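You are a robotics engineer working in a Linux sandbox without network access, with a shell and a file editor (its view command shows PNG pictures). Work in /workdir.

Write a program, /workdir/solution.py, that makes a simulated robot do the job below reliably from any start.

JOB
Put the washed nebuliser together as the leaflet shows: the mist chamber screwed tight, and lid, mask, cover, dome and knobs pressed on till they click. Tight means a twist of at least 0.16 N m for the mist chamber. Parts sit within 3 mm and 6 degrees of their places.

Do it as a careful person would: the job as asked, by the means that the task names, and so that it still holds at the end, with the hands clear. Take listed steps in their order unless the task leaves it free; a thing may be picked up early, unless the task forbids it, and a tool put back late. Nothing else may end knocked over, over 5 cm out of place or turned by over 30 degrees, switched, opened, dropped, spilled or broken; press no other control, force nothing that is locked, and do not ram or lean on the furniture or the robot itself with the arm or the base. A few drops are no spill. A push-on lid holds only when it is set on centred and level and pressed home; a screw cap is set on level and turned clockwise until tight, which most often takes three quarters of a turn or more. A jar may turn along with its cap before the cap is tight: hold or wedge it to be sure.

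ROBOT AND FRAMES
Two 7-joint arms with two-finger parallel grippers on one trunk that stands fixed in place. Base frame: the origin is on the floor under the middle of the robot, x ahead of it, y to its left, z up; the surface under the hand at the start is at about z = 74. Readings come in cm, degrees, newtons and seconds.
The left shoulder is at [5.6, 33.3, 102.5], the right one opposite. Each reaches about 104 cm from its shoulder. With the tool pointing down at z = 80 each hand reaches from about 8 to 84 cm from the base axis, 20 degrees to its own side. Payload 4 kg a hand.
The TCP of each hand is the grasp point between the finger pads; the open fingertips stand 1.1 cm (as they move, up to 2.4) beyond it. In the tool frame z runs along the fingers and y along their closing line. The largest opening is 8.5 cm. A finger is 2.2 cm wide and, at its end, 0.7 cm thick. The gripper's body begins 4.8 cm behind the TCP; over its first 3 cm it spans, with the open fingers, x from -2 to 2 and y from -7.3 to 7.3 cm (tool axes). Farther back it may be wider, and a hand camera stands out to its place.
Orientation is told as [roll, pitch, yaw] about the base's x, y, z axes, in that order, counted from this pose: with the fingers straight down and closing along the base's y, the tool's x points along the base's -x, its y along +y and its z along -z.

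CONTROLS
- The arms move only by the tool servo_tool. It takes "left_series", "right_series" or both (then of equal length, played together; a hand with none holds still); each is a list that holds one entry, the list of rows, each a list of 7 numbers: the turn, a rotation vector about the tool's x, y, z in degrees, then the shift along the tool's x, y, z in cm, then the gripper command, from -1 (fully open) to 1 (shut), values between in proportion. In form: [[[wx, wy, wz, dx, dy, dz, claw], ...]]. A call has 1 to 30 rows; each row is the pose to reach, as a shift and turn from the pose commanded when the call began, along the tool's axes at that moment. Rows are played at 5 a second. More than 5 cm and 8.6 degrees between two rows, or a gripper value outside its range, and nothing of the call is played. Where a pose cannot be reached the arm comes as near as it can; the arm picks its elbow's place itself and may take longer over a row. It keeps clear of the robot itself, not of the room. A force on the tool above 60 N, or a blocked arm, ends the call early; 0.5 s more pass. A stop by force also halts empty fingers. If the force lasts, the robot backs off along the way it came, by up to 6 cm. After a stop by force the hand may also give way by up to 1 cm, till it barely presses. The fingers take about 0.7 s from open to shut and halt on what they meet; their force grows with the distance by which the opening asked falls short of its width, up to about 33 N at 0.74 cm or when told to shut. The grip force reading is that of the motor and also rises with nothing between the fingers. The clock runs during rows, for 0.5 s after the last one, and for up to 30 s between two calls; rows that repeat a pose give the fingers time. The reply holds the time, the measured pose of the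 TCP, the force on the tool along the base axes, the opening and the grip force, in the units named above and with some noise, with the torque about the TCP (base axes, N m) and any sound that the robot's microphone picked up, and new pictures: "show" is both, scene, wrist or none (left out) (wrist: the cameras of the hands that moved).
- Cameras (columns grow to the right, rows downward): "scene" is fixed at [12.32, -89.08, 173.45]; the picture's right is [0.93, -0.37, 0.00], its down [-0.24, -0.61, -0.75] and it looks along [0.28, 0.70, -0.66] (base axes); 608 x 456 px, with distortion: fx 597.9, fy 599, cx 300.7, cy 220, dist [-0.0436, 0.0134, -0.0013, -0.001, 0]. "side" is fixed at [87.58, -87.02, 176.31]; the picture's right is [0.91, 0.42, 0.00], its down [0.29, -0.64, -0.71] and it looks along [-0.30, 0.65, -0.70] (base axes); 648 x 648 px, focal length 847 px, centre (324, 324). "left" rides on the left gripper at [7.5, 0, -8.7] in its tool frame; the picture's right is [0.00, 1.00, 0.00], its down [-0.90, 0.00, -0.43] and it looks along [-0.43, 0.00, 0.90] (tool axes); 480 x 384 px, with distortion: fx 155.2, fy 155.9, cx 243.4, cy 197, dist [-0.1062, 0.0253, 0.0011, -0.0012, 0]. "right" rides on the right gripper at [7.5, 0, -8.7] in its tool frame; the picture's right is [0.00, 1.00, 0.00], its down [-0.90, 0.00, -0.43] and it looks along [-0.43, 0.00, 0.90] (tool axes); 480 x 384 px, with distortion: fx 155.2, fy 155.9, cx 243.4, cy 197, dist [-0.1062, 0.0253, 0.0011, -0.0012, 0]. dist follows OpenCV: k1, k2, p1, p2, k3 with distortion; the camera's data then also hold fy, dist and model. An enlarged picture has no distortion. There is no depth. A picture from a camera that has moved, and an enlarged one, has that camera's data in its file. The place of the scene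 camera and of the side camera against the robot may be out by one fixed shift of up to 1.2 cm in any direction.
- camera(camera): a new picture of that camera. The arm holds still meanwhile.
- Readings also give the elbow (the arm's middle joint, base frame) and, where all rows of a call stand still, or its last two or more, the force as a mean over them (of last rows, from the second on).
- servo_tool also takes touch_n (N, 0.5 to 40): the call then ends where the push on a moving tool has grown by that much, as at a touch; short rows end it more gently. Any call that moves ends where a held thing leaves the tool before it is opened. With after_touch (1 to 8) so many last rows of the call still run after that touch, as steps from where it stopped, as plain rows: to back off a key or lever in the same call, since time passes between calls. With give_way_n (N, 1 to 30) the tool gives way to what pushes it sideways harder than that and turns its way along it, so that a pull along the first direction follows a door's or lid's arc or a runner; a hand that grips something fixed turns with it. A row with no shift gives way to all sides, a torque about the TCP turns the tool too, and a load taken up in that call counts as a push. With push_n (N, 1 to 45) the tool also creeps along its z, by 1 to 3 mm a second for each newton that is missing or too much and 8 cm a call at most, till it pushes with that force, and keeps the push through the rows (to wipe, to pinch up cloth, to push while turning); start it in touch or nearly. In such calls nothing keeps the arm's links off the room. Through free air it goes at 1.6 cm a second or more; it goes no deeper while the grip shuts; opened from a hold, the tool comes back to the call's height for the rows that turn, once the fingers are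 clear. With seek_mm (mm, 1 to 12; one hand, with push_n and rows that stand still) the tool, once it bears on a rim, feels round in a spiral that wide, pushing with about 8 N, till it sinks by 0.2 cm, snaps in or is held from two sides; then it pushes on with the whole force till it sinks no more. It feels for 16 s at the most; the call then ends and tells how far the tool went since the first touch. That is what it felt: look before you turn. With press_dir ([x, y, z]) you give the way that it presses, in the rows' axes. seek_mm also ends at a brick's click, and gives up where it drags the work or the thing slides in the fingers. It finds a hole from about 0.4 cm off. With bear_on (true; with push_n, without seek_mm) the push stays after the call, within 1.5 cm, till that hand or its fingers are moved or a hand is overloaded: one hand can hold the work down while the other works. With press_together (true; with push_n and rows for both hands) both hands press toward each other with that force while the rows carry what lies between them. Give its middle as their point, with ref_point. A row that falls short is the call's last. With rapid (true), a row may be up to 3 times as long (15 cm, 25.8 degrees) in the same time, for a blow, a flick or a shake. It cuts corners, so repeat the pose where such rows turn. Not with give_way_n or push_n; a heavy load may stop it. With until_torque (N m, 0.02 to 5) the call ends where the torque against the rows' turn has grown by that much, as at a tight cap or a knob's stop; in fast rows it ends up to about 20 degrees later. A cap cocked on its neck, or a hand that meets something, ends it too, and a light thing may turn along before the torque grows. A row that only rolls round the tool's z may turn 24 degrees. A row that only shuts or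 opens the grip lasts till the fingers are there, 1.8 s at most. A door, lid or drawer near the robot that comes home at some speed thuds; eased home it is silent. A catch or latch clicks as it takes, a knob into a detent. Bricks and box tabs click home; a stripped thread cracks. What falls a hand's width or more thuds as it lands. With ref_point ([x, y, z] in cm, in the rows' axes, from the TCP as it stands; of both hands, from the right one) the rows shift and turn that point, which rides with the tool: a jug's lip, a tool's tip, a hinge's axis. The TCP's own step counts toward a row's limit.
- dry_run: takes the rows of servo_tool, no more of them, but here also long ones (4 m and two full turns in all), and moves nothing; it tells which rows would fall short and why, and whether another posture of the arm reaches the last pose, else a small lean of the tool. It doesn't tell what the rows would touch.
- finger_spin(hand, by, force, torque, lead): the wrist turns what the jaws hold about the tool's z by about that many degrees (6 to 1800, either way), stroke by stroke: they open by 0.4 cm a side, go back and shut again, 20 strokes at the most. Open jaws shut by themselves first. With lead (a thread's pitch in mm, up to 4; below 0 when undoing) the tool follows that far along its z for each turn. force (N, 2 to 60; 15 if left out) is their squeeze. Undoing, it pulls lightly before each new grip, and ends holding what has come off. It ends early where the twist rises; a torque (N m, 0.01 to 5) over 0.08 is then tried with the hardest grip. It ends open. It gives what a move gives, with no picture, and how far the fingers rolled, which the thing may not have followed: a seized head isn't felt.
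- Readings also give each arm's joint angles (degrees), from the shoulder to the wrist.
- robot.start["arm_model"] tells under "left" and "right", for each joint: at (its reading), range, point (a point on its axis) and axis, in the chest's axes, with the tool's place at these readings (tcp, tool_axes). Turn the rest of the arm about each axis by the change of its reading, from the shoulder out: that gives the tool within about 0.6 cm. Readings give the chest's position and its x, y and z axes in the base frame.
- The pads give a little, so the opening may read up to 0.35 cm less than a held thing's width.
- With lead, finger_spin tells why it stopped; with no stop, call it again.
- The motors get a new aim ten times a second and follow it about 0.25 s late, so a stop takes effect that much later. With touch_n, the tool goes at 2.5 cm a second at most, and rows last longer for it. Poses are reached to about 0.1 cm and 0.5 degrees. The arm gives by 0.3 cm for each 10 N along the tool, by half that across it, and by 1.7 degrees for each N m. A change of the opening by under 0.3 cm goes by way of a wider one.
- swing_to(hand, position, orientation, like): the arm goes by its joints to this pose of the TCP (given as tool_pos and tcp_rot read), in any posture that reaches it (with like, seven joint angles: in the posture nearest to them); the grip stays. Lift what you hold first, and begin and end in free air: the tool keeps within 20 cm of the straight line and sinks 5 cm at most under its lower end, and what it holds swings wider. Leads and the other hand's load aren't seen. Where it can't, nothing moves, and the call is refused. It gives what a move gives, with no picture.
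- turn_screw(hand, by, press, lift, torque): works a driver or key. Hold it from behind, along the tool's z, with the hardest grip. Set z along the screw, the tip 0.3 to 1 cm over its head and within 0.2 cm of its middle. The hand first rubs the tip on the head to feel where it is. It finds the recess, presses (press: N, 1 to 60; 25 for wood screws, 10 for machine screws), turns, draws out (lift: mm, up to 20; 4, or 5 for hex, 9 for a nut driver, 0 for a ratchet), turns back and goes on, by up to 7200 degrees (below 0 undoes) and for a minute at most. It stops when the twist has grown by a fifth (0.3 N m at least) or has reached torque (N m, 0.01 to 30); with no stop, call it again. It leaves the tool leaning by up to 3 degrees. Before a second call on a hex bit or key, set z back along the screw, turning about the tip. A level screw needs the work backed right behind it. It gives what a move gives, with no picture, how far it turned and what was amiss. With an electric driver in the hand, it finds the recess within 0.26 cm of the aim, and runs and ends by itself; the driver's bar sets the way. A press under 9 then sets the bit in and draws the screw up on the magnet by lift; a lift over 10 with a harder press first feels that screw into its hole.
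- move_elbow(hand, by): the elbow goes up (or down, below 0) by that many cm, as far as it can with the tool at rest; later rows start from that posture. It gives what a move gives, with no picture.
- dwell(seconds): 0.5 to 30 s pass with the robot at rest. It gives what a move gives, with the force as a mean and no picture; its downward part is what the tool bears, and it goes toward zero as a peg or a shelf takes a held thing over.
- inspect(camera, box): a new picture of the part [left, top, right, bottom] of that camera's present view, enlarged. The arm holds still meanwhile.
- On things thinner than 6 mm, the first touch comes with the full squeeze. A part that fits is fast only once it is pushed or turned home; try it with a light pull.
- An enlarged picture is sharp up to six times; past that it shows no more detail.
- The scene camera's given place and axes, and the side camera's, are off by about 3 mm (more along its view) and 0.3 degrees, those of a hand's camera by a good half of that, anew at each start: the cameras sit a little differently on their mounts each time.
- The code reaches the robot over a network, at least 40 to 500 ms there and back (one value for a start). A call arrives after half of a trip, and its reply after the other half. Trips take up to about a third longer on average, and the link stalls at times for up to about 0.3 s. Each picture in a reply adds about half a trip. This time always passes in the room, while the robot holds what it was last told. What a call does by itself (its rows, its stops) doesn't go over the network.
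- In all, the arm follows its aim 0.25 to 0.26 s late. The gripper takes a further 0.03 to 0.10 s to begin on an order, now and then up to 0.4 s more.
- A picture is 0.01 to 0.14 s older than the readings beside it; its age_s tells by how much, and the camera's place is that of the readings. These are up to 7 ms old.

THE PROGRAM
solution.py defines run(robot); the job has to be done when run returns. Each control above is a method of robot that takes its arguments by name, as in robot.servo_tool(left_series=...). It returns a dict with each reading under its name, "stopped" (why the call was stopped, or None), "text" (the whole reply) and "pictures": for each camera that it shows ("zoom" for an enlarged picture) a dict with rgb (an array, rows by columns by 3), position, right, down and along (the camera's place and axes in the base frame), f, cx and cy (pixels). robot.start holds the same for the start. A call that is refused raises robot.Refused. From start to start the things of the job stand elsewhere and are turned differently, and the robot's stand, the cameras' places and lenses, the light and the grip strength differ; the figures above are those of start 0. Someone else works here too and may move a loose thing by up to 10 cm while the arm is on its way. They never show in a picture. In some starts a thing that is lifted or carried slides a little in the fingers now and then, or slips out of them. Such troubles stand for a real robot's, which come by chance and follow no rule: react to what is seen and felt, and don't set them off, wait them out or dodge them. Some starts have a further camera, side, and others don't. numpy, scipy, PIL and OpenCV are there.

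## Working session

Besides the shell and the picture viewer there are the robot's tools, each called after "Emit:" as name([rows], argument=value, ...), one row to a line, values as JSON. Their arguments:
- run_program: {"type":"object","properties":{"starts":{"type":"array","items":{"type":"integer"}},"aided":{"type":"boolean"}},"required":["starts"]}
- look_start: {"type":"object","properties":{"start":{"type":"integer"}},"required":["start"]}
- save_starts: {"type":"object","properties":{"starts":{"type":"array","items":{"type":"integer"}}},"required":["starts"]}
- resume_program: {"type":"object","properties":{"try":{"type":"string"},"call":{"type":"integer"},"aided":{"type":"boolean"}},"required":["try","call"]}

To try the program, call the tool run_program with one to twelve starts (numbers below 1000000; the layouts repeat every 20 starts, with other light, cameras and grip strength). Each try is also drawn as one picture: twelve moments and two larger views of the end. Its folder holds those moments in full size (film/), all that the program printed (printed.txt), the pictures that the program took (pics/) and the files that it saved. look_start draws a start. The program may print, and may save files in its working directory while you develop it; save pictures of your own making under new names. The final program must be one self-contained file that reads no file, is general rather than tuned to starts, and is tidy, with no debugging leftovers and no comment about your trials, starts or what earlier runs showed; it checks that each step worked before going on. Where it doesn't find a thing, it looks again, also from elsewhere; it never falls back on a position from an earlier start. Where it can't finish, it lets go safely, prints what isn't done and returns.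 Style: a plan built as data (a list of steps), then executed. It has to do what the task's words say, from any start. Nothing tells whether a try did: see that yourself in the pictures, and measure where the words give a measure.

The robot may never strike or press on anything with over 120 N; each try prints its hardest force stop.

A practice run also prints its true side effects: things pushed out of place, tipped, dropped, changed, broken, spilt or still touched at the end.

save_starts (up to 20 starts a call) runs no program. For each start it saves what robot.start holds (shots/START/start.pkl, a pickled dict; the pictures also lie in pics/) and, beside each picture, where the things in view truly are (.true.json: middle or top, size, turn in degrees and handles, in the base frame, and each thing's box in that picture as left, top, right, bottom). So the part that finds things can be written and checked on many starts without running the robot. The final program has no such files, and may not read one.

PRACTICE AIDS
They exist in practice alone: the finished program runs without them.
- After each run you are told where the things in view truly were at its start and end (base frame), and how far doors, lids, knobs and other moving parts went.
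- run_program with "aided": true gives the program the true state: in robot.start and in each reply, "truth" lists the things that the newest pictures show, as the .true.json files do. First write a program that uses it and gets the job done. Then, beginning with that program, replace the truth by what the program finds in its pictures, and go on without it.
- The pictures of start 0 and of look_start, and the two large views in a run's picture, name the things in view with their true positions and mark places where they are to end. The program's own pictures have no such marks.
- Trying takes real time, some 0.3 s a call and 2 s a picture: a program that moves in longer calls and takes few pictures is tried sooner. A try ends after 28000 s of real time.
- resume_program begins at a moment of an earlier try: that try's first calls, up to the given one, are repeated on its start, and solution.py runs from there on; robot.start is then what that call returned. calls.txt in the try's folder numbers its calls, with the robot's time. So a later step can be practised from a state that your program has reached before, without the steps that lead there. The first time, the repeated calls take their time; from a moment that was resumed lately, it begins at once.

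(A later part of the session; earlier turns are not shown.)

Emit:
run_program(starts=[0,1,9,14], aided=true)

```text
start 0: the program ran to its end; ended at 856 s after 279 calls; force stops 0; side effects: none; picture: runs/013_start0/film.png
truly, at the start (base frame, cm): nebuliser unit middle [54.4, 5.3, 78.6], turned 82.0 degrees; tank seal middle [52.3, 26.8, 74.7], turned 136.0 degrees; solution cup middle [79.1, 38.1, 75.8], turned 20.0 degrees; splash guard middle [69.3, 30.3, 75.6], turned -176.0 degrees; air duct middle [61.9, -32.8, 76.0], turned 30.0 degrees; air filter middle [72.3, -24.0, 75.0], turned 134.0 degrees; water float middle [49.8, -30.7, 75.2], turned -112.0 degrees; mist chamber middle [72.6, 14.6, 77.7], turned 176.0 degrees; chamber lid middle [39.9, 2.7, 75.7], turned -113.0 degrees; round face mask middle [43.9, 34.3, 76.7], turned 178.0 degrees; filter cover middle [76.5, -9.9, 75.2], turned 8.0 degrees; float dome middle [49.8, -14.2, 75.7], turned -172.0 degrees; control knob middle [40.2, 18.1, 74.9], turned 173.0 degrees; control knob middle [73.1, -1.6, 74.9], turned 45.0 degrees; thumb nut middle [46.5, 49.0, 74.8], turned 90.0 degrees; thumb nut middle [46.5, 55.0, 74.8], turned 90.0 degrees
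truly, at the end (base frame, cm): nebuliser unit middle [54.5, 5.3, 78.6], turned 82.0 degrees; tank seal middle [52.8, -0.7, 83.1], turned 90.0 degrees; solution cup middle [46.7, -14.8, 75.8], turned 49.0 degrees; splash guard middle [69.3, 30.3, 75.6], turned -176.0 degrees; air duct middle [49.7, 6.9, 83.0], turned 82.0 degrees; air filter middle [52.0, 14.2, 82.0], turned 146.0 degrees; water float middle [55.1, 6.4, 82.2], turned -67.0 degrees; mist chamber middle [72.6, 14.6, 77.7], turned 176.0 degrees; chamber lid middle [39.9, 2.7, 75.7], turned -113.0 degrees; round face mask middle [43.9, 34.3, 76.7], turned 178.0 degrees; filter cover middle [52.1, 14.1, 82.3], turned 24.0 degrees; float dome middle [55.0, 6.5, 82.7], turned -172.0 degrees; control knob middle [59.5, 8.2, 81.9], turned -143.0 degrees; control knob middle [59.7, 13.5, 81.9], turned 119.0 degrees; thumb nut middle [46.5, 49.0, 74.8], turned 90.0 degrees; thumb nut middle [46.5, 55.0, 74.8], turned 90.0 degrees
truly, parts that move: monitor switch turns from -10 (shut) to 10 (open) degrees: -10 at the start, -10 to -10 on the way, -10 at the end
[38] solution cup: no hand can get at it
[39] solution cup: no hand can get at it
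[40] solution cup: no hand can get at it
[41] solution cup: no hand can get at it
[42] solution cup: no hand can get at it
[43] solution cup: no hand can get at it
[44] solution cup: no hand can get at it
[45] solution cup: no hand can get at it
[46] solution cup: no hand can get at it
[47] solution cup: no hand can get at it
[47] NOT DONE solution cup

start 1: the program ran to its end; ended at 522 s after 273 calls; force stops 0; side effects: none; picture: runs/013_start1/film.png
truly, at the start (base frame, cm): nebuliser unit middle [43.9, -2.8, 78.6], turned -90.0 degrees; tank seal middle [57.6, 10.4, 74.7], turned 89.0 degrees; solution cup middle [40.3, 35.6, 75.8], turned -35.0 degrees; splash guard middle [38.7, 15.6, 75.6], turned -119.0 degrees; air duct middle [30.5, -38.2, 76.0], turned 179.0 degrees; air filter middle [40.5, -30.5, 75.0], turned -140.0 degrees; water float middle [28.8, -24.6, 75.2], turned -69.0 degrees; mist chamber middle [25.4, 28.1, 77.7], turned -144.0 degrees; chamber lid middle [47.4, 25.0, 75.7], turned 18.0 degrees; round face mask middle [27.3, 1.3, 76.7], turned 67.0 degrees; filter cover middle [47.9, -32.7, 75.2], turned 33.0 degrees; float dome middle [40.3, -20.9, 75.7], turned -177.0 degrees; control knob middle [56.1, -0.3, 74.9], turned 76.0 degrees; control knob middle [58.0, -7.8, 74.9], turned -46.0 degrees; nebuliser leaflet middle [73.5, 1.7, 87.3], turned -94.0 degrees
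truly, at the end (base frame, cm): nebuliser unit middle [43.8, -2.8, 78.6], turned -90.0 degrees; tank seal middle [44.7, 3.4, 83.1], turned -166.0 degrees; solution cup middle [44.7, 3.3, 83.4], turned -44.0 degrees; splash guard middle [44.7, 3.3, 88.7], turned -119.0 degrees; air duct middle [48.8, -3.7, 83.0], turned -90.0 degrees; air filter middle [47.4, -11.3, 82.0], turned -124.0 degrees; water float middle [43.5, -4.1, 82.2], turned -35.0 degrees; mist chamber middle [44.6, 3.4, 85.6], turned 37.0 degrees; chamber lid middle [44.6, 3.4, 90.3], turned 4.0 degrees; round face mask middle [44.7, 3.4, 92.5], turned 97.0 degrees; filter cover middle [47.5, -11.2, 82.3], turned 33.0 degrees; float dome middle [43.4, -4.0, 82.7], turned 147.0 degrees; control knob middle [39.9, -11.7, 81.9], turned 106.0 degrees; control knob middle [39.3, -6.5, 81.9], turned -16.0 degrees; thumb nut middle [31.5, 50.0, 74.8], turned 90.0 degrees; thumb nut middle [31.5, 44.0, 74.8], turned 90.0 degrees
[1] air filter: it is not where it was seen

start 9: the program ran to its end; ended at 639 s after 313 calls; force stops 0; side effects: none; picture: runs/013_start9/film.png
truly, at the start (base frame, cm): nebuliser unit middle [48.9, -5.4, 78.6], turned -92.0 degrees; tank seal middle [41.3, 17.1, 74.7], turned 39.0 degrees; solution cup middle [51.0, 23.1, 75.8], turned 88.0 degrees; splash guard middle [57.2, 13.6, 75.6], turned 134.0 degrees; air duct middle [71.3, -36.4, 76.0], turned -109.0 degrees; air filter middle [41.0, -27.4, 75.0], turned -47.0 degrees; water float middle [48.9, -24.0, 75.2], turned 94.0 degrees; mist chamber middle [65.1, -1.1, 77.7], turned -136.0 degrees; chamber lid middle [60.7, 28.6, 75.7], turned -21.0 degrees; round face mask middle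 [31.9, 2.9, 76.7], turned 19.0 degrees; filter cover middle [65.3, -11.6, 75.2], turned 89.0 degrees; float dome middle [58.6, -21.5, 75.7], turned -177.0 degrees; control knob middle [62.7, -36.7, 74.9], turned 17.0 degrees; control knob middle [48.1, -32.5, 74.9], turned 174.0 degrees; battery pack middle [65.0, -52.0, 80.8], turned -90.0 degrees; black plug middle [49.6, -56.0, 74.7], turned -90.0 degrees
truly, at the end (base frame, cm): nebuliser unit middle [48.7, -5.2, 78.6], turned -90.0 degrees; tank seal middle [49.5, 1.0, 83.1], turned 27.0 degrees; solution cup middle [49.5, 0.9, 83.4], turned 73.0 degrees; splash guard middle [49.6, 1.0, 88.7], turned 119.0 degrees; air duct middle [53.7, -6.2, 83.0], turned -91.0 degrees; air filter middle [52.2, -13.6, 82.0], turned -45.0 degrees; water float middle [48.3, -6.4, 82.2], turned -175.0 degrees; mist chamber middle [49.5, 1.0, 85.6], turned 61.0 degrees; chamber lid middle [49.5, 1.0, 90.3], turned -6.0 degrees; round face mask middle [49.5, 1.0, 92.5], turned 34.0 degrees; filter cover middle [52.2, -13.7, 82.3], turned 45.0 degrees; float dome middle [48.3, -6.4, 82.7], turned -131.0 degrees; control knob middle [44.0, -8.8, 81.9], turned 47.0 degrees; control knob middle [44.6, -14.0, 81.9], turned 138.0 degrees; thumb nut middle [36.5, 50.0, 74.8], turned 90.0 degrees; thumb nut middle [36.5, 44.0, 74.8], turned 90.0 degrees
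[17] control knob: it is not where it was seen

start 14: the program crashed; ended at 78 s after 42 calls; force stops 0; side effects: none; picture: runs/013_start14/film.png
truly, at the start (base frame, cm): nebuliser unit middle [59.7, -15.0, 78.6], turned 86.0 degrees; tank seal middle [45.7, 7.7, 74.7], turned -172.0 degrees; solution cup middle [45.4, 28.0, 75.8], turned 141.0 degrees; splash guard middle [68.5, 4.5, 75.6], turned -145.0 degrees; air duct middle [42.2, -13.3, 76.0], turned -6.0 degrees; air filter middle [46.9, -4.9, 75.0], turned -101.0 degrees; water float middle [38.8, -30.0, 75.2], turned -106.0 degrees; mist chamber middle [54.8, 14.6, 77.7], turned -72.0 degrees; chamber lid middle [66.3, 14.8, 75.7], turned 105.0 degrees; round face mask middle [54.6, 30.0, 76.7], turned 99.0 degrees; filter cover middle [49.7, -43.4, 75.2], turned -45.0 degrees; float dome middle [45.5, -30.6, 75.7], turned 114.0 degrees; control knob middle [38.7, -5.3, 74.9], turned 50.0 degrees; control knob middle [76.2, -4.1, 74.9], turned -63.0 degrees; thumb nut middle [46.5, 39.0, 74.8], turned 90.0 degrees; clamp bar middle [62.0, 38.5, 74.6], turned -90.0 degrees
truly, at the end (base frame, cm): nebuliser unit middle [59.7, -15.0, 78.6], turned 86.0 degrees; tank seal middle [45.7, 7.7, 74.7], turned -172.0 degrees; solution cup middle [45.4, 28.0, 75.8], turned 141.0 degrees; splash guard middle [68.5, 4.5, 75.6], turned -145.0 degrees; air duct middle [42.2, -13.3, 76.0], turned -6.0 degrees; air filter middle [46.9, -4.9, 75.0], turned -101.0 degrees; water float middle [38.8, -30.0, 75.2], turned -106.0 degrees; mist chamber middle [54.8, 14.6, 77.7], turned -72.0 degrees; chamber lid middle [66.3, 14.8, 75.7], turned 105.0 degrees; round face mask middle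 [54.6, 30.0, 76.7], turned 99.0 degrees; filter cover middle [49.7, -43.4, 75.2], turned -45.0 degrees; float dome middle [45.5, -30.6, 75.7], turned 114.0 degrees; control knob middle [38.7, -5.3, 74.9], turned 50.0 degrees; control knob middle [76.2, -4.1, 74.9], turned -63.0 degrees; nebuliser leaflet middle [92.4, -12.2, 87.3], turned -90.0 degrees; thumb nut middle [46.5, 51.0, 74.8], turned 90.0 degrees
Traceback (most recent call last):
  File "solution.py", line 1234, in run
    try: _run(robot)
         ~~~~^^^^^^^
  File "solution.py", line 1189, in run
    job.survey()
    ~~~~~~~~~~^^
  File "solution.py", line 844, in survey
    self.calibrate(hand)
    ~~~~~~~~~~~~~~^^^^^^
  File "solution.py", line 874, in calibrate
    raise Setback('the unit cannot be made out')
<run_path>.Setback: the unit cannot be made out
```

```bash
cd /workdir && wc -l src/*.py && cat src/a_head.py src/b_shapes.py
```

```text
   79 src/a_head.py
  175 src/b_shapes.py
   74 src/c_things.py
  243 src/d_vision.py
  183 src/e_hand.py
  440 src/f_job.py
   42 src/z_dev.py
 1236 total
"""Puts the washed nebuliser together as its leaflet shows. Units: cm, degrees, newtons."""
import functools
import math
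from dataclasses import dataclass

import cv2
import numpy as np
from scipy.optimize import least_squares
from scipy.spatial import ConvexHull
from scipy.spatial.transform import Rotation

TABLE = 74.0
UP = np.array([0.0, 0.0, 1.0])
FINGERS_DOWN = np.diag([-1.0, 1.0, -1.0])


def turn(axis, degrees):
    return Rotation.from_euler(axis, degrees, degrees=True).as_matrix()


def spin(vector):
    return Rotation.from_rotvec(vector, degrees=True).as_matrix()


def spin_of(R):
    return Rotation.from_matrix(R).as_rotvec(degrees=True)


def normed(v):
    return v / np.maximum(np.linalg.norm(v, axis=-1, keepdims=True), 1e-9)


def wrap(degrees):
    return (degrees + 180) % 360 - 180


def heading(v):
    return math.degrees(math.atan2(v[1], v[0]))


def apart(a, b):
    """Distance between two points as seen from above."""
    return math.hypot(a[0] - b[0], a[1] - b[1])


def lattice(*axes):
    return np.stack(np.meshgrid(*axes, indexing='ij'), -1).reshape(-1, len(axes)).astype(float)


@dataclass(frozen=True, eq=False)
class Pose:
    p: np.ndarray
    R: np.ndarray

    def __matmul__(self, other):
        return Pose(self.p + self.R @ other.p, self.R @ other.R)

    def inverse(self):
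        return Pose(-self.p @ self.R, self.R.T)

    def out(self, points):
        return np.asarray(points, float) @ self.R.T + self.p

    def into(self, points):
        return (np.asarray(points, float) - self.p) @ self.R

    def shifted(self, by):
        return Pose(self.p + by, self.R)

    def at_height(self, z):
        return Pose(np.array([self.p[0], self.p[1], z]), self.R)

    def tilt(self):
        return math.degrees(math.acos(np.clip(self.R[2, 2], -1, 1)))


def placed(x, y, z, yaw=0.0):
    return Pose(np.array([x, y, z], float), turn('z', yaw))


# ---------------------------------------------------------------- shapes

class Turned:
    """A solid turned round an upright axis at `at`, given by its outline of (radius, height)."""

    def __init__(self, outline, at=(0, 0, 0)):
        self.outline, self.at = outline, np.array(at, float)
        self.sides = list(zip(outline, outline[1:]))

    def edges(self, eye, spacing):
        eye = eye - self.at
        for r, z in dict.fromkeys(self.outline):
            if r > 0:
                a = np.linspace(0, 2 * np.pi, max(12, int(2 * np.pi * r / spacing)), endpoint=False)
                yield (np.stack([r * np.cos(a), r * np.sin(a), z + 0 * a], 1) + self.at,
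                       np.stack([-np.sin(a), np.cos(a), 0 * a], 1))
        for (r0, z0), (r1, z1) in self.sides:
            if z1 - z0 > 0.4:
                cos = (r0 + (r1 - r0) / (z1 - z0) * (eye[2] - z0)) / max(math.hypot(*eye[:2]), 1e-6)
                for side in (-1, 1) if abs(cos) < 0.95 else ():
                    out = turn('z', heading(eye) + side * math.degrees(math.acos(cos)))[:, 0]
                    yield line(self.at + r0 * out + z0 * UP, self.at + r1 * out + z1 * UP, spacing)

    def hides(self, points, rays):
        (x, y, z), (dx, dy, dz) = (points - self.at).T, rays.T
        hit = np.zeros(len(points), bool)
        with np.errstate(all='ignore'):
            for (r0, z0), (r1, z1) in self.sides:
                if z0 == z1:
                    t = (z0 - z) / dz
                    r = np.hypot(x + t * dx, y + t * dy)
                    hit |= (t > 0.03) & ((r - r0) * (r - r1) < 0)
                    continue
                slope = (r1 - r0) / (z1 - z0)
                r = r0 + slope * (z - z0)
                a, b = dx * dx + dy * dy - (slope * dz) ** 2, x * dx + y * dy - slope * dz * r
                root = np.sqrt(b * b - a * (x * x + y * y - r * r))
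                for t in ((-b - root) / a, (-b + root) / a):
                    hit |= (t > 0.03) & ((z + t * dz - z0) * (z + t * dz - z1) < 0)
        return hit

    def distance(self, points):
        d = points - self.at
        r, best = np.hypot(d[:, 0], d[:, 1]), np.inf
        for (r0, z0), (r1, z1) in self.sides:
            if z1 > z0:
                best = np.minimum(best, box_distance(np.stack([r - max(r0, r1), abs(d[:, 2] - (z0 + z1) / 2) - (z1 - z0) / 2], 1)))
        return best

    def skin(self):
        a = np.radians(np.arange(0, 360, 15))
        return np.vstack([np.stack([r * np.cos(a), r * np.sin(a), z + 0 * a], 1) for r, z in self.outline]) + self.at


class Block:
    """A box with rounded edges."""

    def __init__(self, low, high, rounding=0.0):
        low, high = np.array(low, float), np.array(high, float)
        self.at, self.half, self.rounding = (low + high) / 2, abs(high - low) / 2, rounding

    def edges(self, eye, spacing):
        core = self.half - self.rounding
        for along in np.eye(3):
            u, v = np.roll(along, 1), np.roll(along, 2)
            for a, b in ((u, v), (u, -v), (-u, v), (-u, -v)):
                middle = self.at + (a + b) * core
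                sight = (middle - eye) * (1 - along)
                sine = self.rounding / max(np.linalg.norm(sight), 1)
                for side in (-1, 1):
                    out = side * np.cross(along, normed(sight)) * math.sqrt(1 - sine ** 2) - sine * normed(sight)
                    if out @ a > 0 and out @ b > 0:
                        on = middle + self.rounding * out
                        yield line(on - along * core, on + along * core, spacing)

    def hides(self, points, rays):
        half = self.half - 0.3 * self.rounding
        with np.errstate(all='ignore'):
            t0, t1 = (self.at - half - points) / rays, (self.at + half - points) / rays
        enter, leave = np.minimum(t0, t1).max(1), np.maximum(t0, t1).min(1)
        return leave > np.maximum(enter, 0) + 0.03 + self.rounding

    def distance(self, points):
        return box_distance(abs(points - self.at) - self.half)

    def skin(self):
        return self.at + lattice(*(np.linspace(-h, h, 2 + int(h * 1.5)) for h in self.half))


def box_distance(beyond):
    return np.linalg.norm(np.maximum(beyond, 0), axis=1) + np.minimum(beyond.max(1), 0)


def line(a, b, spacing):
    n = max(2, int(np.linalg.norm(b - a) / spacing))
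    return a + (np.arange(n)[:, None] + 0.5) / n * (b - a), np.tile(normed(b - a), (n, 1))


def rod(radius, height, at=(0, 0, 0)):
    return Turned([(0, 0), (radius, 0), (radius, height), (0, height)], at)


def well(inner, outer, height, at):
    return Turned([(outer, 0), (outer, height), (inner, height), (inner, 0)], at)


def cap(inner, outer, depth, height):
    return Turned([(0, depth), (inner, depth), (inner, 0), (outer, 0), (outer, height), (0, height)])


class Kind:
    """What a thing looks like and where the fingers take it.

    tints: log ratios of red and of blue to green, against the table; shade: the range of its log brightness.
    grip: the width between the fingers, and how high their tips stand over its foot, to put it in its place.
    waist: the width and the height at which it can be taken however it lies; lies: its tilts when knocked over.
    """

    def __init__(self, name, pieces, tints=(), shade=(-2.2, 0.6), grip=(0, 0), waist=(0, 0), lies=(), round=True):
        self.name, self.pieces, self.tints, self.shade = name, pieces, tints, shade
        self.width, self.tips = grip
        self.waist, self.lies, self.round = waist, lies, round
        self.skin = np.vstack([piece.skin() for piece in pieces])
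        self.height = self.skin[:, 2].max()
        self.radius = np.hypot(*self.skin.T[:2]).max()
        self.size = np.linalg.norm(self.skin - UP * self.height / 2, axis=1).max()


@dataclass(eq=False)
class Body:
    kind: Kind
    pose: Pose
    score: float = 0.0

    @property
    def middle(self):
        return self.pose.out(UP * self.kind.height / 2)

    def skin(self):
        return self.pose.out(self.kind.skin)

    def foot(self):
        return self.skin()[:, 2].min()

    def surroundings(self, margin):
        return self.middle + (self.kind.size + margin) * np.vstack([np.eye(3), -np.eye(3)])

    def hides(self, points, eye):
        points = self.pose.into(points)
        rays = normed(self.pose.into(eye) - points)
        return np.any([piece.hides(points, rays) for piece in self.kind.pieces], 0)

    def distance(self, points):
        points = self.pose.into(points)
        return np.min([piece.distance(points) for piece in self.kind.pieces], 0)

    def edges(self, eye, spacing, others=()):
        """Points on the edges that the eye sees, and the edges' directions there."""
        found = [edge for piece in self.kind.pieces for edge in piece.edges(self.pose.into(eye), spacing)]
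        points = self.pose.out(np.vstack([edge[0] for edge in found]))
        along = np.vstack([edge[1] for edge in found]) @ self.pose.R.T
        seen = ~np.any([body.hides(points, eye) for body in (self, *others)], 0)
        return points[seen], along[seen]

    def outline(self, eye):
        """Points that the eye sees within the body's outline, and points just outside it."""
        sight = normed(self.middle - eye)
        u = normed(np.cross(sight, [1.0, 0.1, 0.0]))
        steps = np.linspace(-1, 1, 29) * (self.kind.size + 0.6)
        points = self.middle + lattice(steps, steps) @ np.array([u, np.cross(sight, u)])
        within = self.hides(points + normed(points - eye) * self.kind.size, eye)
        near = cv2.dilate(within.reshape(29, 29).astype(np.uint8), np.ones((5, 5), np.uint8)).ravel() > 0
        return points[within], points[near & ~within]
```

```bash
cd /workdir && cat src/c_things.py src/d_vision.py
```

```text
# ---------------------------------------------------------------- the nebuliser

DECK = 7.0
TANK, FLOAT_WELL, FILTER_WELL = (-6.11, 0.79, DECK), (1.33, -0.39, DECK), (8.53, 3.63, DECK)
DUCT_WELLS = (-1.30, 5.02, DECK), (3.31, 5.03, DECK)
SHAFTS = (3.74, -4.60, DECK), (8.95, -3.98, DECK)
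BLUE = [(-0.98, 0.52)]

UNIT = Kind('unit', [
    Turned([(3.1, 0), (3.1, 0.73), (2.56, 0.73), (2.56, 2.08), (2.1, 2.08), (2.1, 0), (0.9, 0), (0, 0)], TANK),
    well(0.96, 1.275, 1.27, FLOAT_WELL), well(1.66, 1.97, 1.28, FILTER_WELL),
    *(well(0.94, 1.255, 1.27, at) for at in DUCT_WELLS), *(rod(0.295, 1.15, at) for at in SHAFTS)], round=False)
HOUSING = Kind('housing', [Block((-11.5, -7.25, 0), (11.5, 7.25, DECK), 0.5)], round=False)
RINGS = Kind('sockets', [well(1.9, 3.1, 1, TANK), rod(0.9, 1, TANK), *UNIT.pieces[1:]])

FILTER = Kind('air filter', [rod(1.6, 2.0)],
              [(0.02, 0.06)], (-2.2, -0.6), grip=(3.2, 1.35), waist=(3.2, 1.0), lies=[90])
FLOAT = Kind('water float', [rod(0.9, 2.4)],
             [(1.4, -0.1), (0.8, -0.05)], grip=(1.8, 1.45), waist=(1.8, 1.2), lies=[90])
COVER = Kind('filter cover', [cap(2.02, 2.3, 2.2, 2.5)],
             [(-0.03, 0.08)], (-0.9, 0.6), grip=(4.6, 0.6), waist=(4.6, 1.3), lies=[90, 180])
DOME = Kind('float dome', [cap(1.32, 1.6, 3.1, 3.4)],
            [(-0.12, 0.14)], (-0.9, 0.5), grip=(3.2, 1.2), waist=(3.2, 1.8), lies=[90, 180])
KNOB = Kind('control knob', [cap(0.33, 1.35, 1.3, 1.8)],
            BLUE, grip=(2.7, 0.4), waist=(2.7, 0.9), lies=[90, 180])
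DUCT = Kind('air duct', [Block((-3.38, -1.1, 2.4), (3.38, 1.1, 4.0), 0.65),
                         rod(0.9, 2.4, (-2.3, 0, 0)), rod(0.9, 2.4, (2.3, 0, 0))],
            BLUE, grip=(2.2, 2.1), waist=(2.2, 3.2), lies=[90, 180], round=False)
SEAL = Kind('tank seal', [Turned([(1.68, 0), (2.03, 0), (2.03, 0.8), (2.5, 0.8), (2.5, 1.3), (1.68, 1.3), (1.68, 0)])],
            [(0.63, -0.55)], grip=(5.0, 0.75), waist=(5.0, 1.05), lies=[90, 180])
CUP = Kind('solution cup', [Turned([(0, 0), (1.27, 0), (1.27, 0.3), (1.63, 1.4), (1.63, 2.2), (2.35, 2.2), (2.35, 2.5),
                                    (2.0, 2.5), (2.0, 3.7), (1.7, 3.7), (1.7, 2.5), (1.0, 0.3), (0, 0.3)])],
           [(0.15, -0.9)], grip=(4.0, 2.65), waist=(4.7, 2.35), lies=[64, 106, 180])
CHAMBER = Kind('mist chamber', [Turned([(2.62, 0), (2.95, 0), (2.9, 1.1), (2.9, 7.5), (2.62, 7.5), (2.62, 5.05),
                                        (2.15, 5.05), (2.15, 4.8), (2.62, 4.8), (2.62, 0)])],
               [(-0.11, 0.12), (-0.2, 0.2), (-0.4, 0.33), (-0.7, 0.46)], (-1.3, 0.3),
               grip=(5.8, 4.5), waist=(5.8, 4.2), lies=[90, 180])
GUARD = Kind('splash guard', [Turned([(0, 0), (2.5, 0), (2.5, 0.3), (0.7, 0.3), (0.7, 3.2), (0, 3.2)])],
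             [(-0.92, -0.41)], grip=(1.4, 1.9), waist=(5.0, 0.15), lies=[122])
LID = Kind('chamber lid', [Turned([(0.9, 0.8), (2.3, 0.8), (2.3, 0), (2.58, 0), (2.58, 0.8), (2.9, 0.8), (2.9, 1.4),
                                   (1.2, 1.4), (1.2, 3.4), (0.9, 3.4), (0.9, 0.8)])],
           BLUE, grip=(2.4, 1.65), waist=(5.8, 1.1), lies=[130, 180])
MASK = Kind('face mask', [Turned([(1.22, 0), (1.52, 0), (1.52, 2.5), (2.8, 4.55), (2.9, 4.55), (2.9, 5.4), (2.6, 5.4),
                                  (2.6, 4.55), (1.22, 2.5), (1.22, 0)])],
            [(-0.49, -0.02)], grip=(5.8, 3.8), waist=(5.8, 5.0), lies=[73, 180])


@dataclass(frozen=True)
class Step:
    """A part goes straight down onto a thing, to a seat in that thing's frame, which it starts to enter `entry` higher."""
    part: Kind
    onto: Kind
    seat: tuple
    entry: float
    fixing: str


PLAN = [
    Step(FILTER, UNIT, FILTER_WELL, 1.3, 'rest'),
    Step(FLOAT, UNIT, FLOAT_WELL, 1.3, 'rest'),
    Step(COVER, UNIT, FILTER_WELL, 2.0, 'click'),
    Step(DOME, UNIT, FLOAT_WELL, 2.4, 'click'),
    Step(KNOB, UNIT, SHAFTS[0], 1.2, 'click'),
    Step(KNOB, UNIT, SHAFTS[1], 1.2, 'click'),
    Step(DUCT, UNIT, tuple(np.mean(DUCT_WELLS, 0)), 1.3, 'rest'),
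    Step(SEAL, UNIT, (*TANK[:2], DECK + 1.4), 0.8, 'rest'),
    Step(CUP, SEAL, (0, 0, -0.9), 2.2, 'rest'),
    Step(CHAMBER, UNIT, (*TANK[:2], DECK + 0.85), 3.4, 'screw'),
    Step(GUARD, CHAMBER, (0, 0, 5.05), 2.45, 'rest'),
    Step(LID, CHAMBER, (0, 0, 6.7), 1.6, 'click'),
    Step(MASK, LID, (0, 0, 1.4), 2.0, 'click'),
]


# ---------------------------------------------------------------- seeing

class View:
    """A picture with its camera; `mount` is the measured error of the camera's given place."""

    def __init__(self, picture, mount=np.zeros(6)):
        self.picture = picture
        self.f = np.array([picture['f'], picture.get('fy', picture['f'])], float)
        self.centre = np.array([picture['cx'], picture['cy']], float)
        self.size = np.array(picture['rgb'].shape[1::-1], float)
        axes = np.array([picture['right'], picture['down'], picture['along']], float).T
        self.given = Pose(np.array(picture['position'], float), Rotation.from_matrix(axes).as_matrix())
        self.remount(mount)
        rgb = picture['rgb'].astype(np.float32)
        self.tone = cv2.GaussianBlur(np.log(rgb + 12), (0, 0), 0.9)
        colour = np.log(cv2.GaussianBlur(rgb, (0, 0), 1.0) + 4)
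        colour = np.dstack([colour[..., 0] - colour[..., 1], colour[..., 2] - colour[..., 1], colour.mean(2)])
        self.colour = colour - table_colour(colour)
        dx, dy = (cv2.Sobel(self.tone, cv2.CV_32F, i, 1 - i, scale=1 / 8) for i in (1, 0))
        xx, yy, xy = (dx * dx).sum(2), (dy * dy).sum(2), (dx * dy).sum(2)
        self.grain = np.dstack([xx - yy, 2 * xy]) / (xx + yy + 0.03 ** 2)[..., None]

    def remount(self, mount):
        self.camera = self.given @ Pose(mount[:3], spin(mount[3:]))
        self.eye = self.camera.p

    def project(self, points):
        d = self.camera.into(points)
        xy = d[..., :2] / np.maximum(d[..., 2:], 1e-3)
        if self.picture.get('dist') is not None:
            k1, k2 = self.picture['dist'][:2]
            r2 = (xy * xy).sum(-1, keepdims=True)
            xy = xy * (1 + r2 * (k1 + r2 * k2))
        return xy * self.f + self.centre

    def on_level(self, pixel, z):
        ray = self.camera.R @ np.append((pixel - self.centre) / self.f, 1)
        return self.eye + ray * (z - self.eye[2]) / ray[2]

    def scale(self, point):
        """Pixels to the centimetre at a point."""
        return self.f[0] / max(self.camera.into(point)[2], 1)

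    def shows(self, points, margin=3):
        pixels = self.project(points)
        return np.all((pixels > margin) & (pixels < self.size - margin), -1)

    def across(self, points, along):
        """Pixels of edge points, and the directions across the edges there."""
        pixels = self.project(points)
        t = normed(self.project(points + 0.01 * along) - pixels)
        return pixels, np.stack([-t[:, 1], t[:, 0]], 1)

    def likeness(self, kind):
        """For each pixel, from 0 to 1, how like the kind's colour it is."""
        red, blue = self.colour[..., 0], self.colour[..., 1]
        off = np.min([np.hypot(red - r, blue - b) / (0.02 + 0.3 * math.hypot(r, b)) for r, b in kind.tints], 0)
        low, high = kind.shade
        beyond = np.maximum(np.maximum(low - self.colour[..., 2], self.colour[..., 2] - high), 0) / 0.15
        return np.exp(-np.square(off * off) / 2 - beyond * beyond / 2).astype(np.float32)

    def nearest_edges(self, pixels, across, reach):
        """How far across from each pixel the likeliest edge lies, and how strong it is."""
        s = np.arange(-reach - 1.5, reach + 1.6, 0.5)
        probe = pixels[:, None] + s[None, :, None] * across[:, None]
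        beside = (across[:, ::-1] * [1, -1])[:, None]
        tone = sum(sample(self.tone, probe + k * beside) for k in (-2, 0, 2)) / 3
        step, s = np.linalg.norm(tone[:, 4:] - tone[:, :-4], axis=2), s[2:-2]
        peak = (step[:, 1:-1] >= step[:, :-2]) & (step[:, 1:-1] > step[:, 2:])
        merit = peak * np.sqrt(step[:, 1:-1]) * np.exp(-0.7 * (s[1:-1] / reach) ** 2)
        i, j = np.arange(len(pixels)), merit.argmax(1) + 1
        a, b, c = step[i, j - 1], step[i, j], step[i, j + 1]
        offset = s[j] + np.clip(0.25 * (a - c) / np.minimum(a - 2 * b + c, -1e-9), -0.5, 0.5)
        return offset, b * (merit.max(1) > 0)


def sample(image, pixels):
    pixels = (pixels - 0.5).astype(np.float32)
    return cv2.remap(image, pixels[..., 0], pixels[..., 1], cv2.INTER_LINEAR)


def table_colour(colour):
    """The commonest light grey of a picture, which is the table's or the unit's."""
    pixels = colour[::4, ::4].reshape(-1, 3)
    pixels = pixels[np.abs(pixels[:, :2]).max(1) < 0.22]
    if len(pixels) < 50:
        return np.array([0, 0, np.median(colour[..., 2])], np.float32)
    return np.median(pixels[pixels[:, 2] >= np.percentile(pixels[:, 2], 45)], 0)


def agreement(view, body, shifts, others=(), grain=None):
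    """For each shift of the body, from -1 to 1, how well the picture has edges where the body has."""
    points, along = body.edges(view.eye, body.kind.size / 12, others)
    seen = view.shows(points)
    if seen.sum() < 10:
        return np.zeros(len(shifts))
    _, n = view.across(points[seen], along[seen])
    found = sample(view.grain if grain is None else grain, view.project(points[seen] + shifts[:, None]))
    return (found * np.stack([n[:, 0] ** 2 - n[:, 1] ** 2, 2 * n[:, 0] * n[:, 1]], 1)).sum(2).mean(1)


def filling(view, body, shifts, likeness):
    """For each shift of the body, from -1 to 1, how well its colour fills its outline and ends there."""
    within, around = (sample(likeness, view.project(points + shifts[:, None])).mean(1) for points in body.outline(view.eye))
    return within - 1.5 * around


def slide(view, body, span, others=(), likeness=None, axes=np.eye(3)[:2]):
    """Shifts the body along two axes, by up to `span`, to where the picture agrees best."""
    steps = np.linspace(-span, span, 15)
    shifts = lattice(steps, steps) @ axes
    grain = cv2.GaussianBlur(view.grain, (0, 0), max(0.5, span / 14 * view.scale(body.middle)))
    merit = agreement(view, body, shifts, others, grain)
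    if likeness is not None:
        merit = merit + filling(view, body, shifts, likeness)
    body.pose, body.score = body.pose.shifted(shifts[merit.argmax()]), merit.max()
    return body


def fit(view, body, freedom, others=(), reaches=(0.3, 0.15, 0.08), frame=None):
    """Moves the body till its edges lie on the picture's; body.score becomes the share of them that was found.

    freedom: how far it may be expected to shift along and turn about the axes of `frame`.
    """
    frame = frame or Pose(body.middle, np.eye(3))
    first, spread = frame.inverse() @ body.pose, np.array(freedom, float)
    free, x, scale = np.flatnonzero(spread), np.zeros(6), view.scale(body.middle)

    def misses(x):
        body.pose = frame @ Pose(x[:3], spin(x[3:])) @ first
        return ((view.project(body.pose.out(points)) - pixels) * across).sum(1) / scale

    for reach in reaches:
        points, along = body.edges(view.eye, 0.1, others)
        seen = view.shows(points, 5)
        if seen.sum() < 20:
            body.score = 0.0
            break
        pixels, across = view.across(points[seen], along[seen])
        offset, strength = view.nearest_edges(pixels, across, max(reach * scale, 2.0))
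        points, pixels = body.pose.into(points[seen]), pixels + offset[:, None] * across
        weights = np.clip((strength - 0.025) / 0.1, 0, 1)
        for _ in range(3):
            miss = misses(x)
            slopes = np.stack([(misses(x + 0.01 * np.eye(6)[i]) - miss) / 0.01 for i in free], 1)
            w = weights / (1 + (miss / max(reach / 3, 0.5 / scale)) ** 2) / 0.1 ** 2
            x[free] -= np.linalg.solve(slopes.T * w @ slopes + np.diag(spread[free] ** -2),
                                       slopes.T @ (w * miss) + x[free] / spread[free] ** 2)
        body.score = float(np.mean(np.minimum(2 * weights, 1) * (abs(misses(x)) < 0.04 + 0.7 / scale)))
    return body


def align(view, unit, span, others=()):
    """The unit as a picture shows it, where it is known to within `span` and a few degrees."""
    tries = [slide(view, Body(unit.kind, unit.pose @ placed(0, 0, 0, yaw)), span, others) for yaw in (-3, -1.5, 0, 1.5, 3)]
    return fit(view, max(tries, key=lambda body: body.score), [0.5, 0.5, 0, 0, 0, 2], others)


def mount_error(views, unit):
    """The error of a hand camera's mount, from pictures of the unit from several sides. Also corrects the unit."""
    marks = []
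    for view in views:
        seen = fit(view, align(view, unit, 1.0), [0.5, 0.5, 0.4, 0.3, 0.3, 2], reaches=(0.2, 0.1, 0.06))
        if seen.score > 0.6:
            points = UNIT.skin[view.shows(seen.skin())][::5]
            marks.append((view, points, view.project(seen.pose.out(points))))
    if len(marks) < 2:
        return None

    def misses(x):
        for view in views:
            view.remount(x[3:])
        pose = unit.pose @ placed(x[0], x[1], 0, x[2])
        return np.concatenate([(view.project(pose.out(points)) - pixels).ravel() / view.scale(pose.p)
                               for view, points, pixels in marks] + [0.4 * x[3:]])

    x = least_squares(misses, np.zeros(9)).x
    unit.pose = unit.pose @ placed(x[0], x[1], 0, x[2])
    return x[3:]


def sightings(view, kind, rests, level=TABLE, most=4):
    """The likeliest bodies of a kind in a picture, each lying on the level in one of the ways `rests`."""
    likeness = view.likeness(kind)
    radius = 0.55 * kind.size * view.scale(view.on_level(view.size / 2, level))
    blobs = cv2.GaussianBlur(likeness, (0, 0), radius)
    blobs = blobs - 0.8 * cv2.blur(likeness, (int(7 * radius) | 1,) * 2)
    found = []
    for _ in range(most):
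        _, best, _, pixel = cv2.minMaxLoc(blobs)
        if best < 0.1:
            break
        cv2.circle(blobs, pixel, int(2.2 * radius), 0.0, -1)
        tries = []
        for rest in rests:
            body = Body(kind, rest.shifted(level * UP))
            body.pose = body.pose.shifted(view.on_level(np.array(pixel) + 0.5, body.middle[2]) - body.middle)
            tries.append(slide(view, body, 0.55 * kind.size, likeness=likeness))
        body = max(tries, key=lambda body: body.score)
        if body.score < 0.3:
            continue
        lying = not kind.round or 5 < body.pose.tilt() < 175
        fit(view, body, [0.5, 0.5, 0, 0, 0, 10 * lying])
        body.score *= max(filling(view, body, np.zeros((1, 3)), likeness)[0], 0) * view.shows(body.skin()).mean()
        found.append(body)
    return sorted(found, key=lambda body: -body.score)


def resting(kind, tilts=(0,)):
    """The poses in which a part lies on a level at these tilts."""
    poses = []
    for tilt in tilts:
        lift = -(kind.skin @ turn('x', tilt)[2]).min()
        yaws = range(0, 360 if tilt % 180 else 1 if kind.round else 180, 15)
        poses += [Pose(lift * UP, turn('z', yaw) @ turn('x', tilt)) for yaw in yaws]
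    return poses


def sight_unit(views, others=()):
    """The unit as these pictures show it: a plan of its light deck and dark sockets is laid over theirs."""
    def relief(plan, known):
        return known * (plan - cv2.GaussianBlur(plan * known, (0, 0), 5) / (cv2.GaussianBlur(known, (0, 0), 5) + 1e-3))

    xs, ys, near = np.arange(10, 95, 0.35), np.arange(-55, 55, 0.35), np.arange(-45, 46) * 0.35
    level = lattice(xs, ys, [TABLE + DECK + 0.5]).reshape(len(xs), len(ys), 3)
    total, weights = 0, 1e-6
    for view in views:
        known = view.shows(level).astype(np.float32)
        weight = known / (1 + (np.linalg.norm(level[..., :2] - view.eye[:2], axis=2) / 12) ** 4)
        total = total + weight * np.clip(relief(sample(view.colour[..., 2], view.project(level)), known), -0.25, 0.25)
        weights = weights + weight
    plan, spots = (total / weights).astype(np.float32), lattice(near, near, [DECK - 0.1])
    deck, sockets = (Body(kind, placed(0, 0, 0)).hides(spots - UP * (kind is HOUSING), 1e4 * UP) for kind in (HOUSING, RINGS))
    stamp = relief((deck - 1.8 * sockets).reshape(91, 91).astype(np.float32), np.ones((91, 91), np.float32))
    best = []
    for yaw in range(0, 360, 3):
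        turned = cv2.warpAffine(stamp, cv2.getRotationMatrix2D((45, 45), yaw, 1), (91, 91))
        _, merit, _, (j, i) = cv2.minMaxLoc(cv2.matchTemplate(plan, turned, cv2.TM_CCORR))
        best.append((merit, xs[i + 45], ys[j + 45], TABLE, yaw))
    unit = Body(UNIT, placed(*max(best)[1:]))
    return align(max(views, key=lambda view: view.shows(unit.skin()).mean()), unit, 1.0, others)
```

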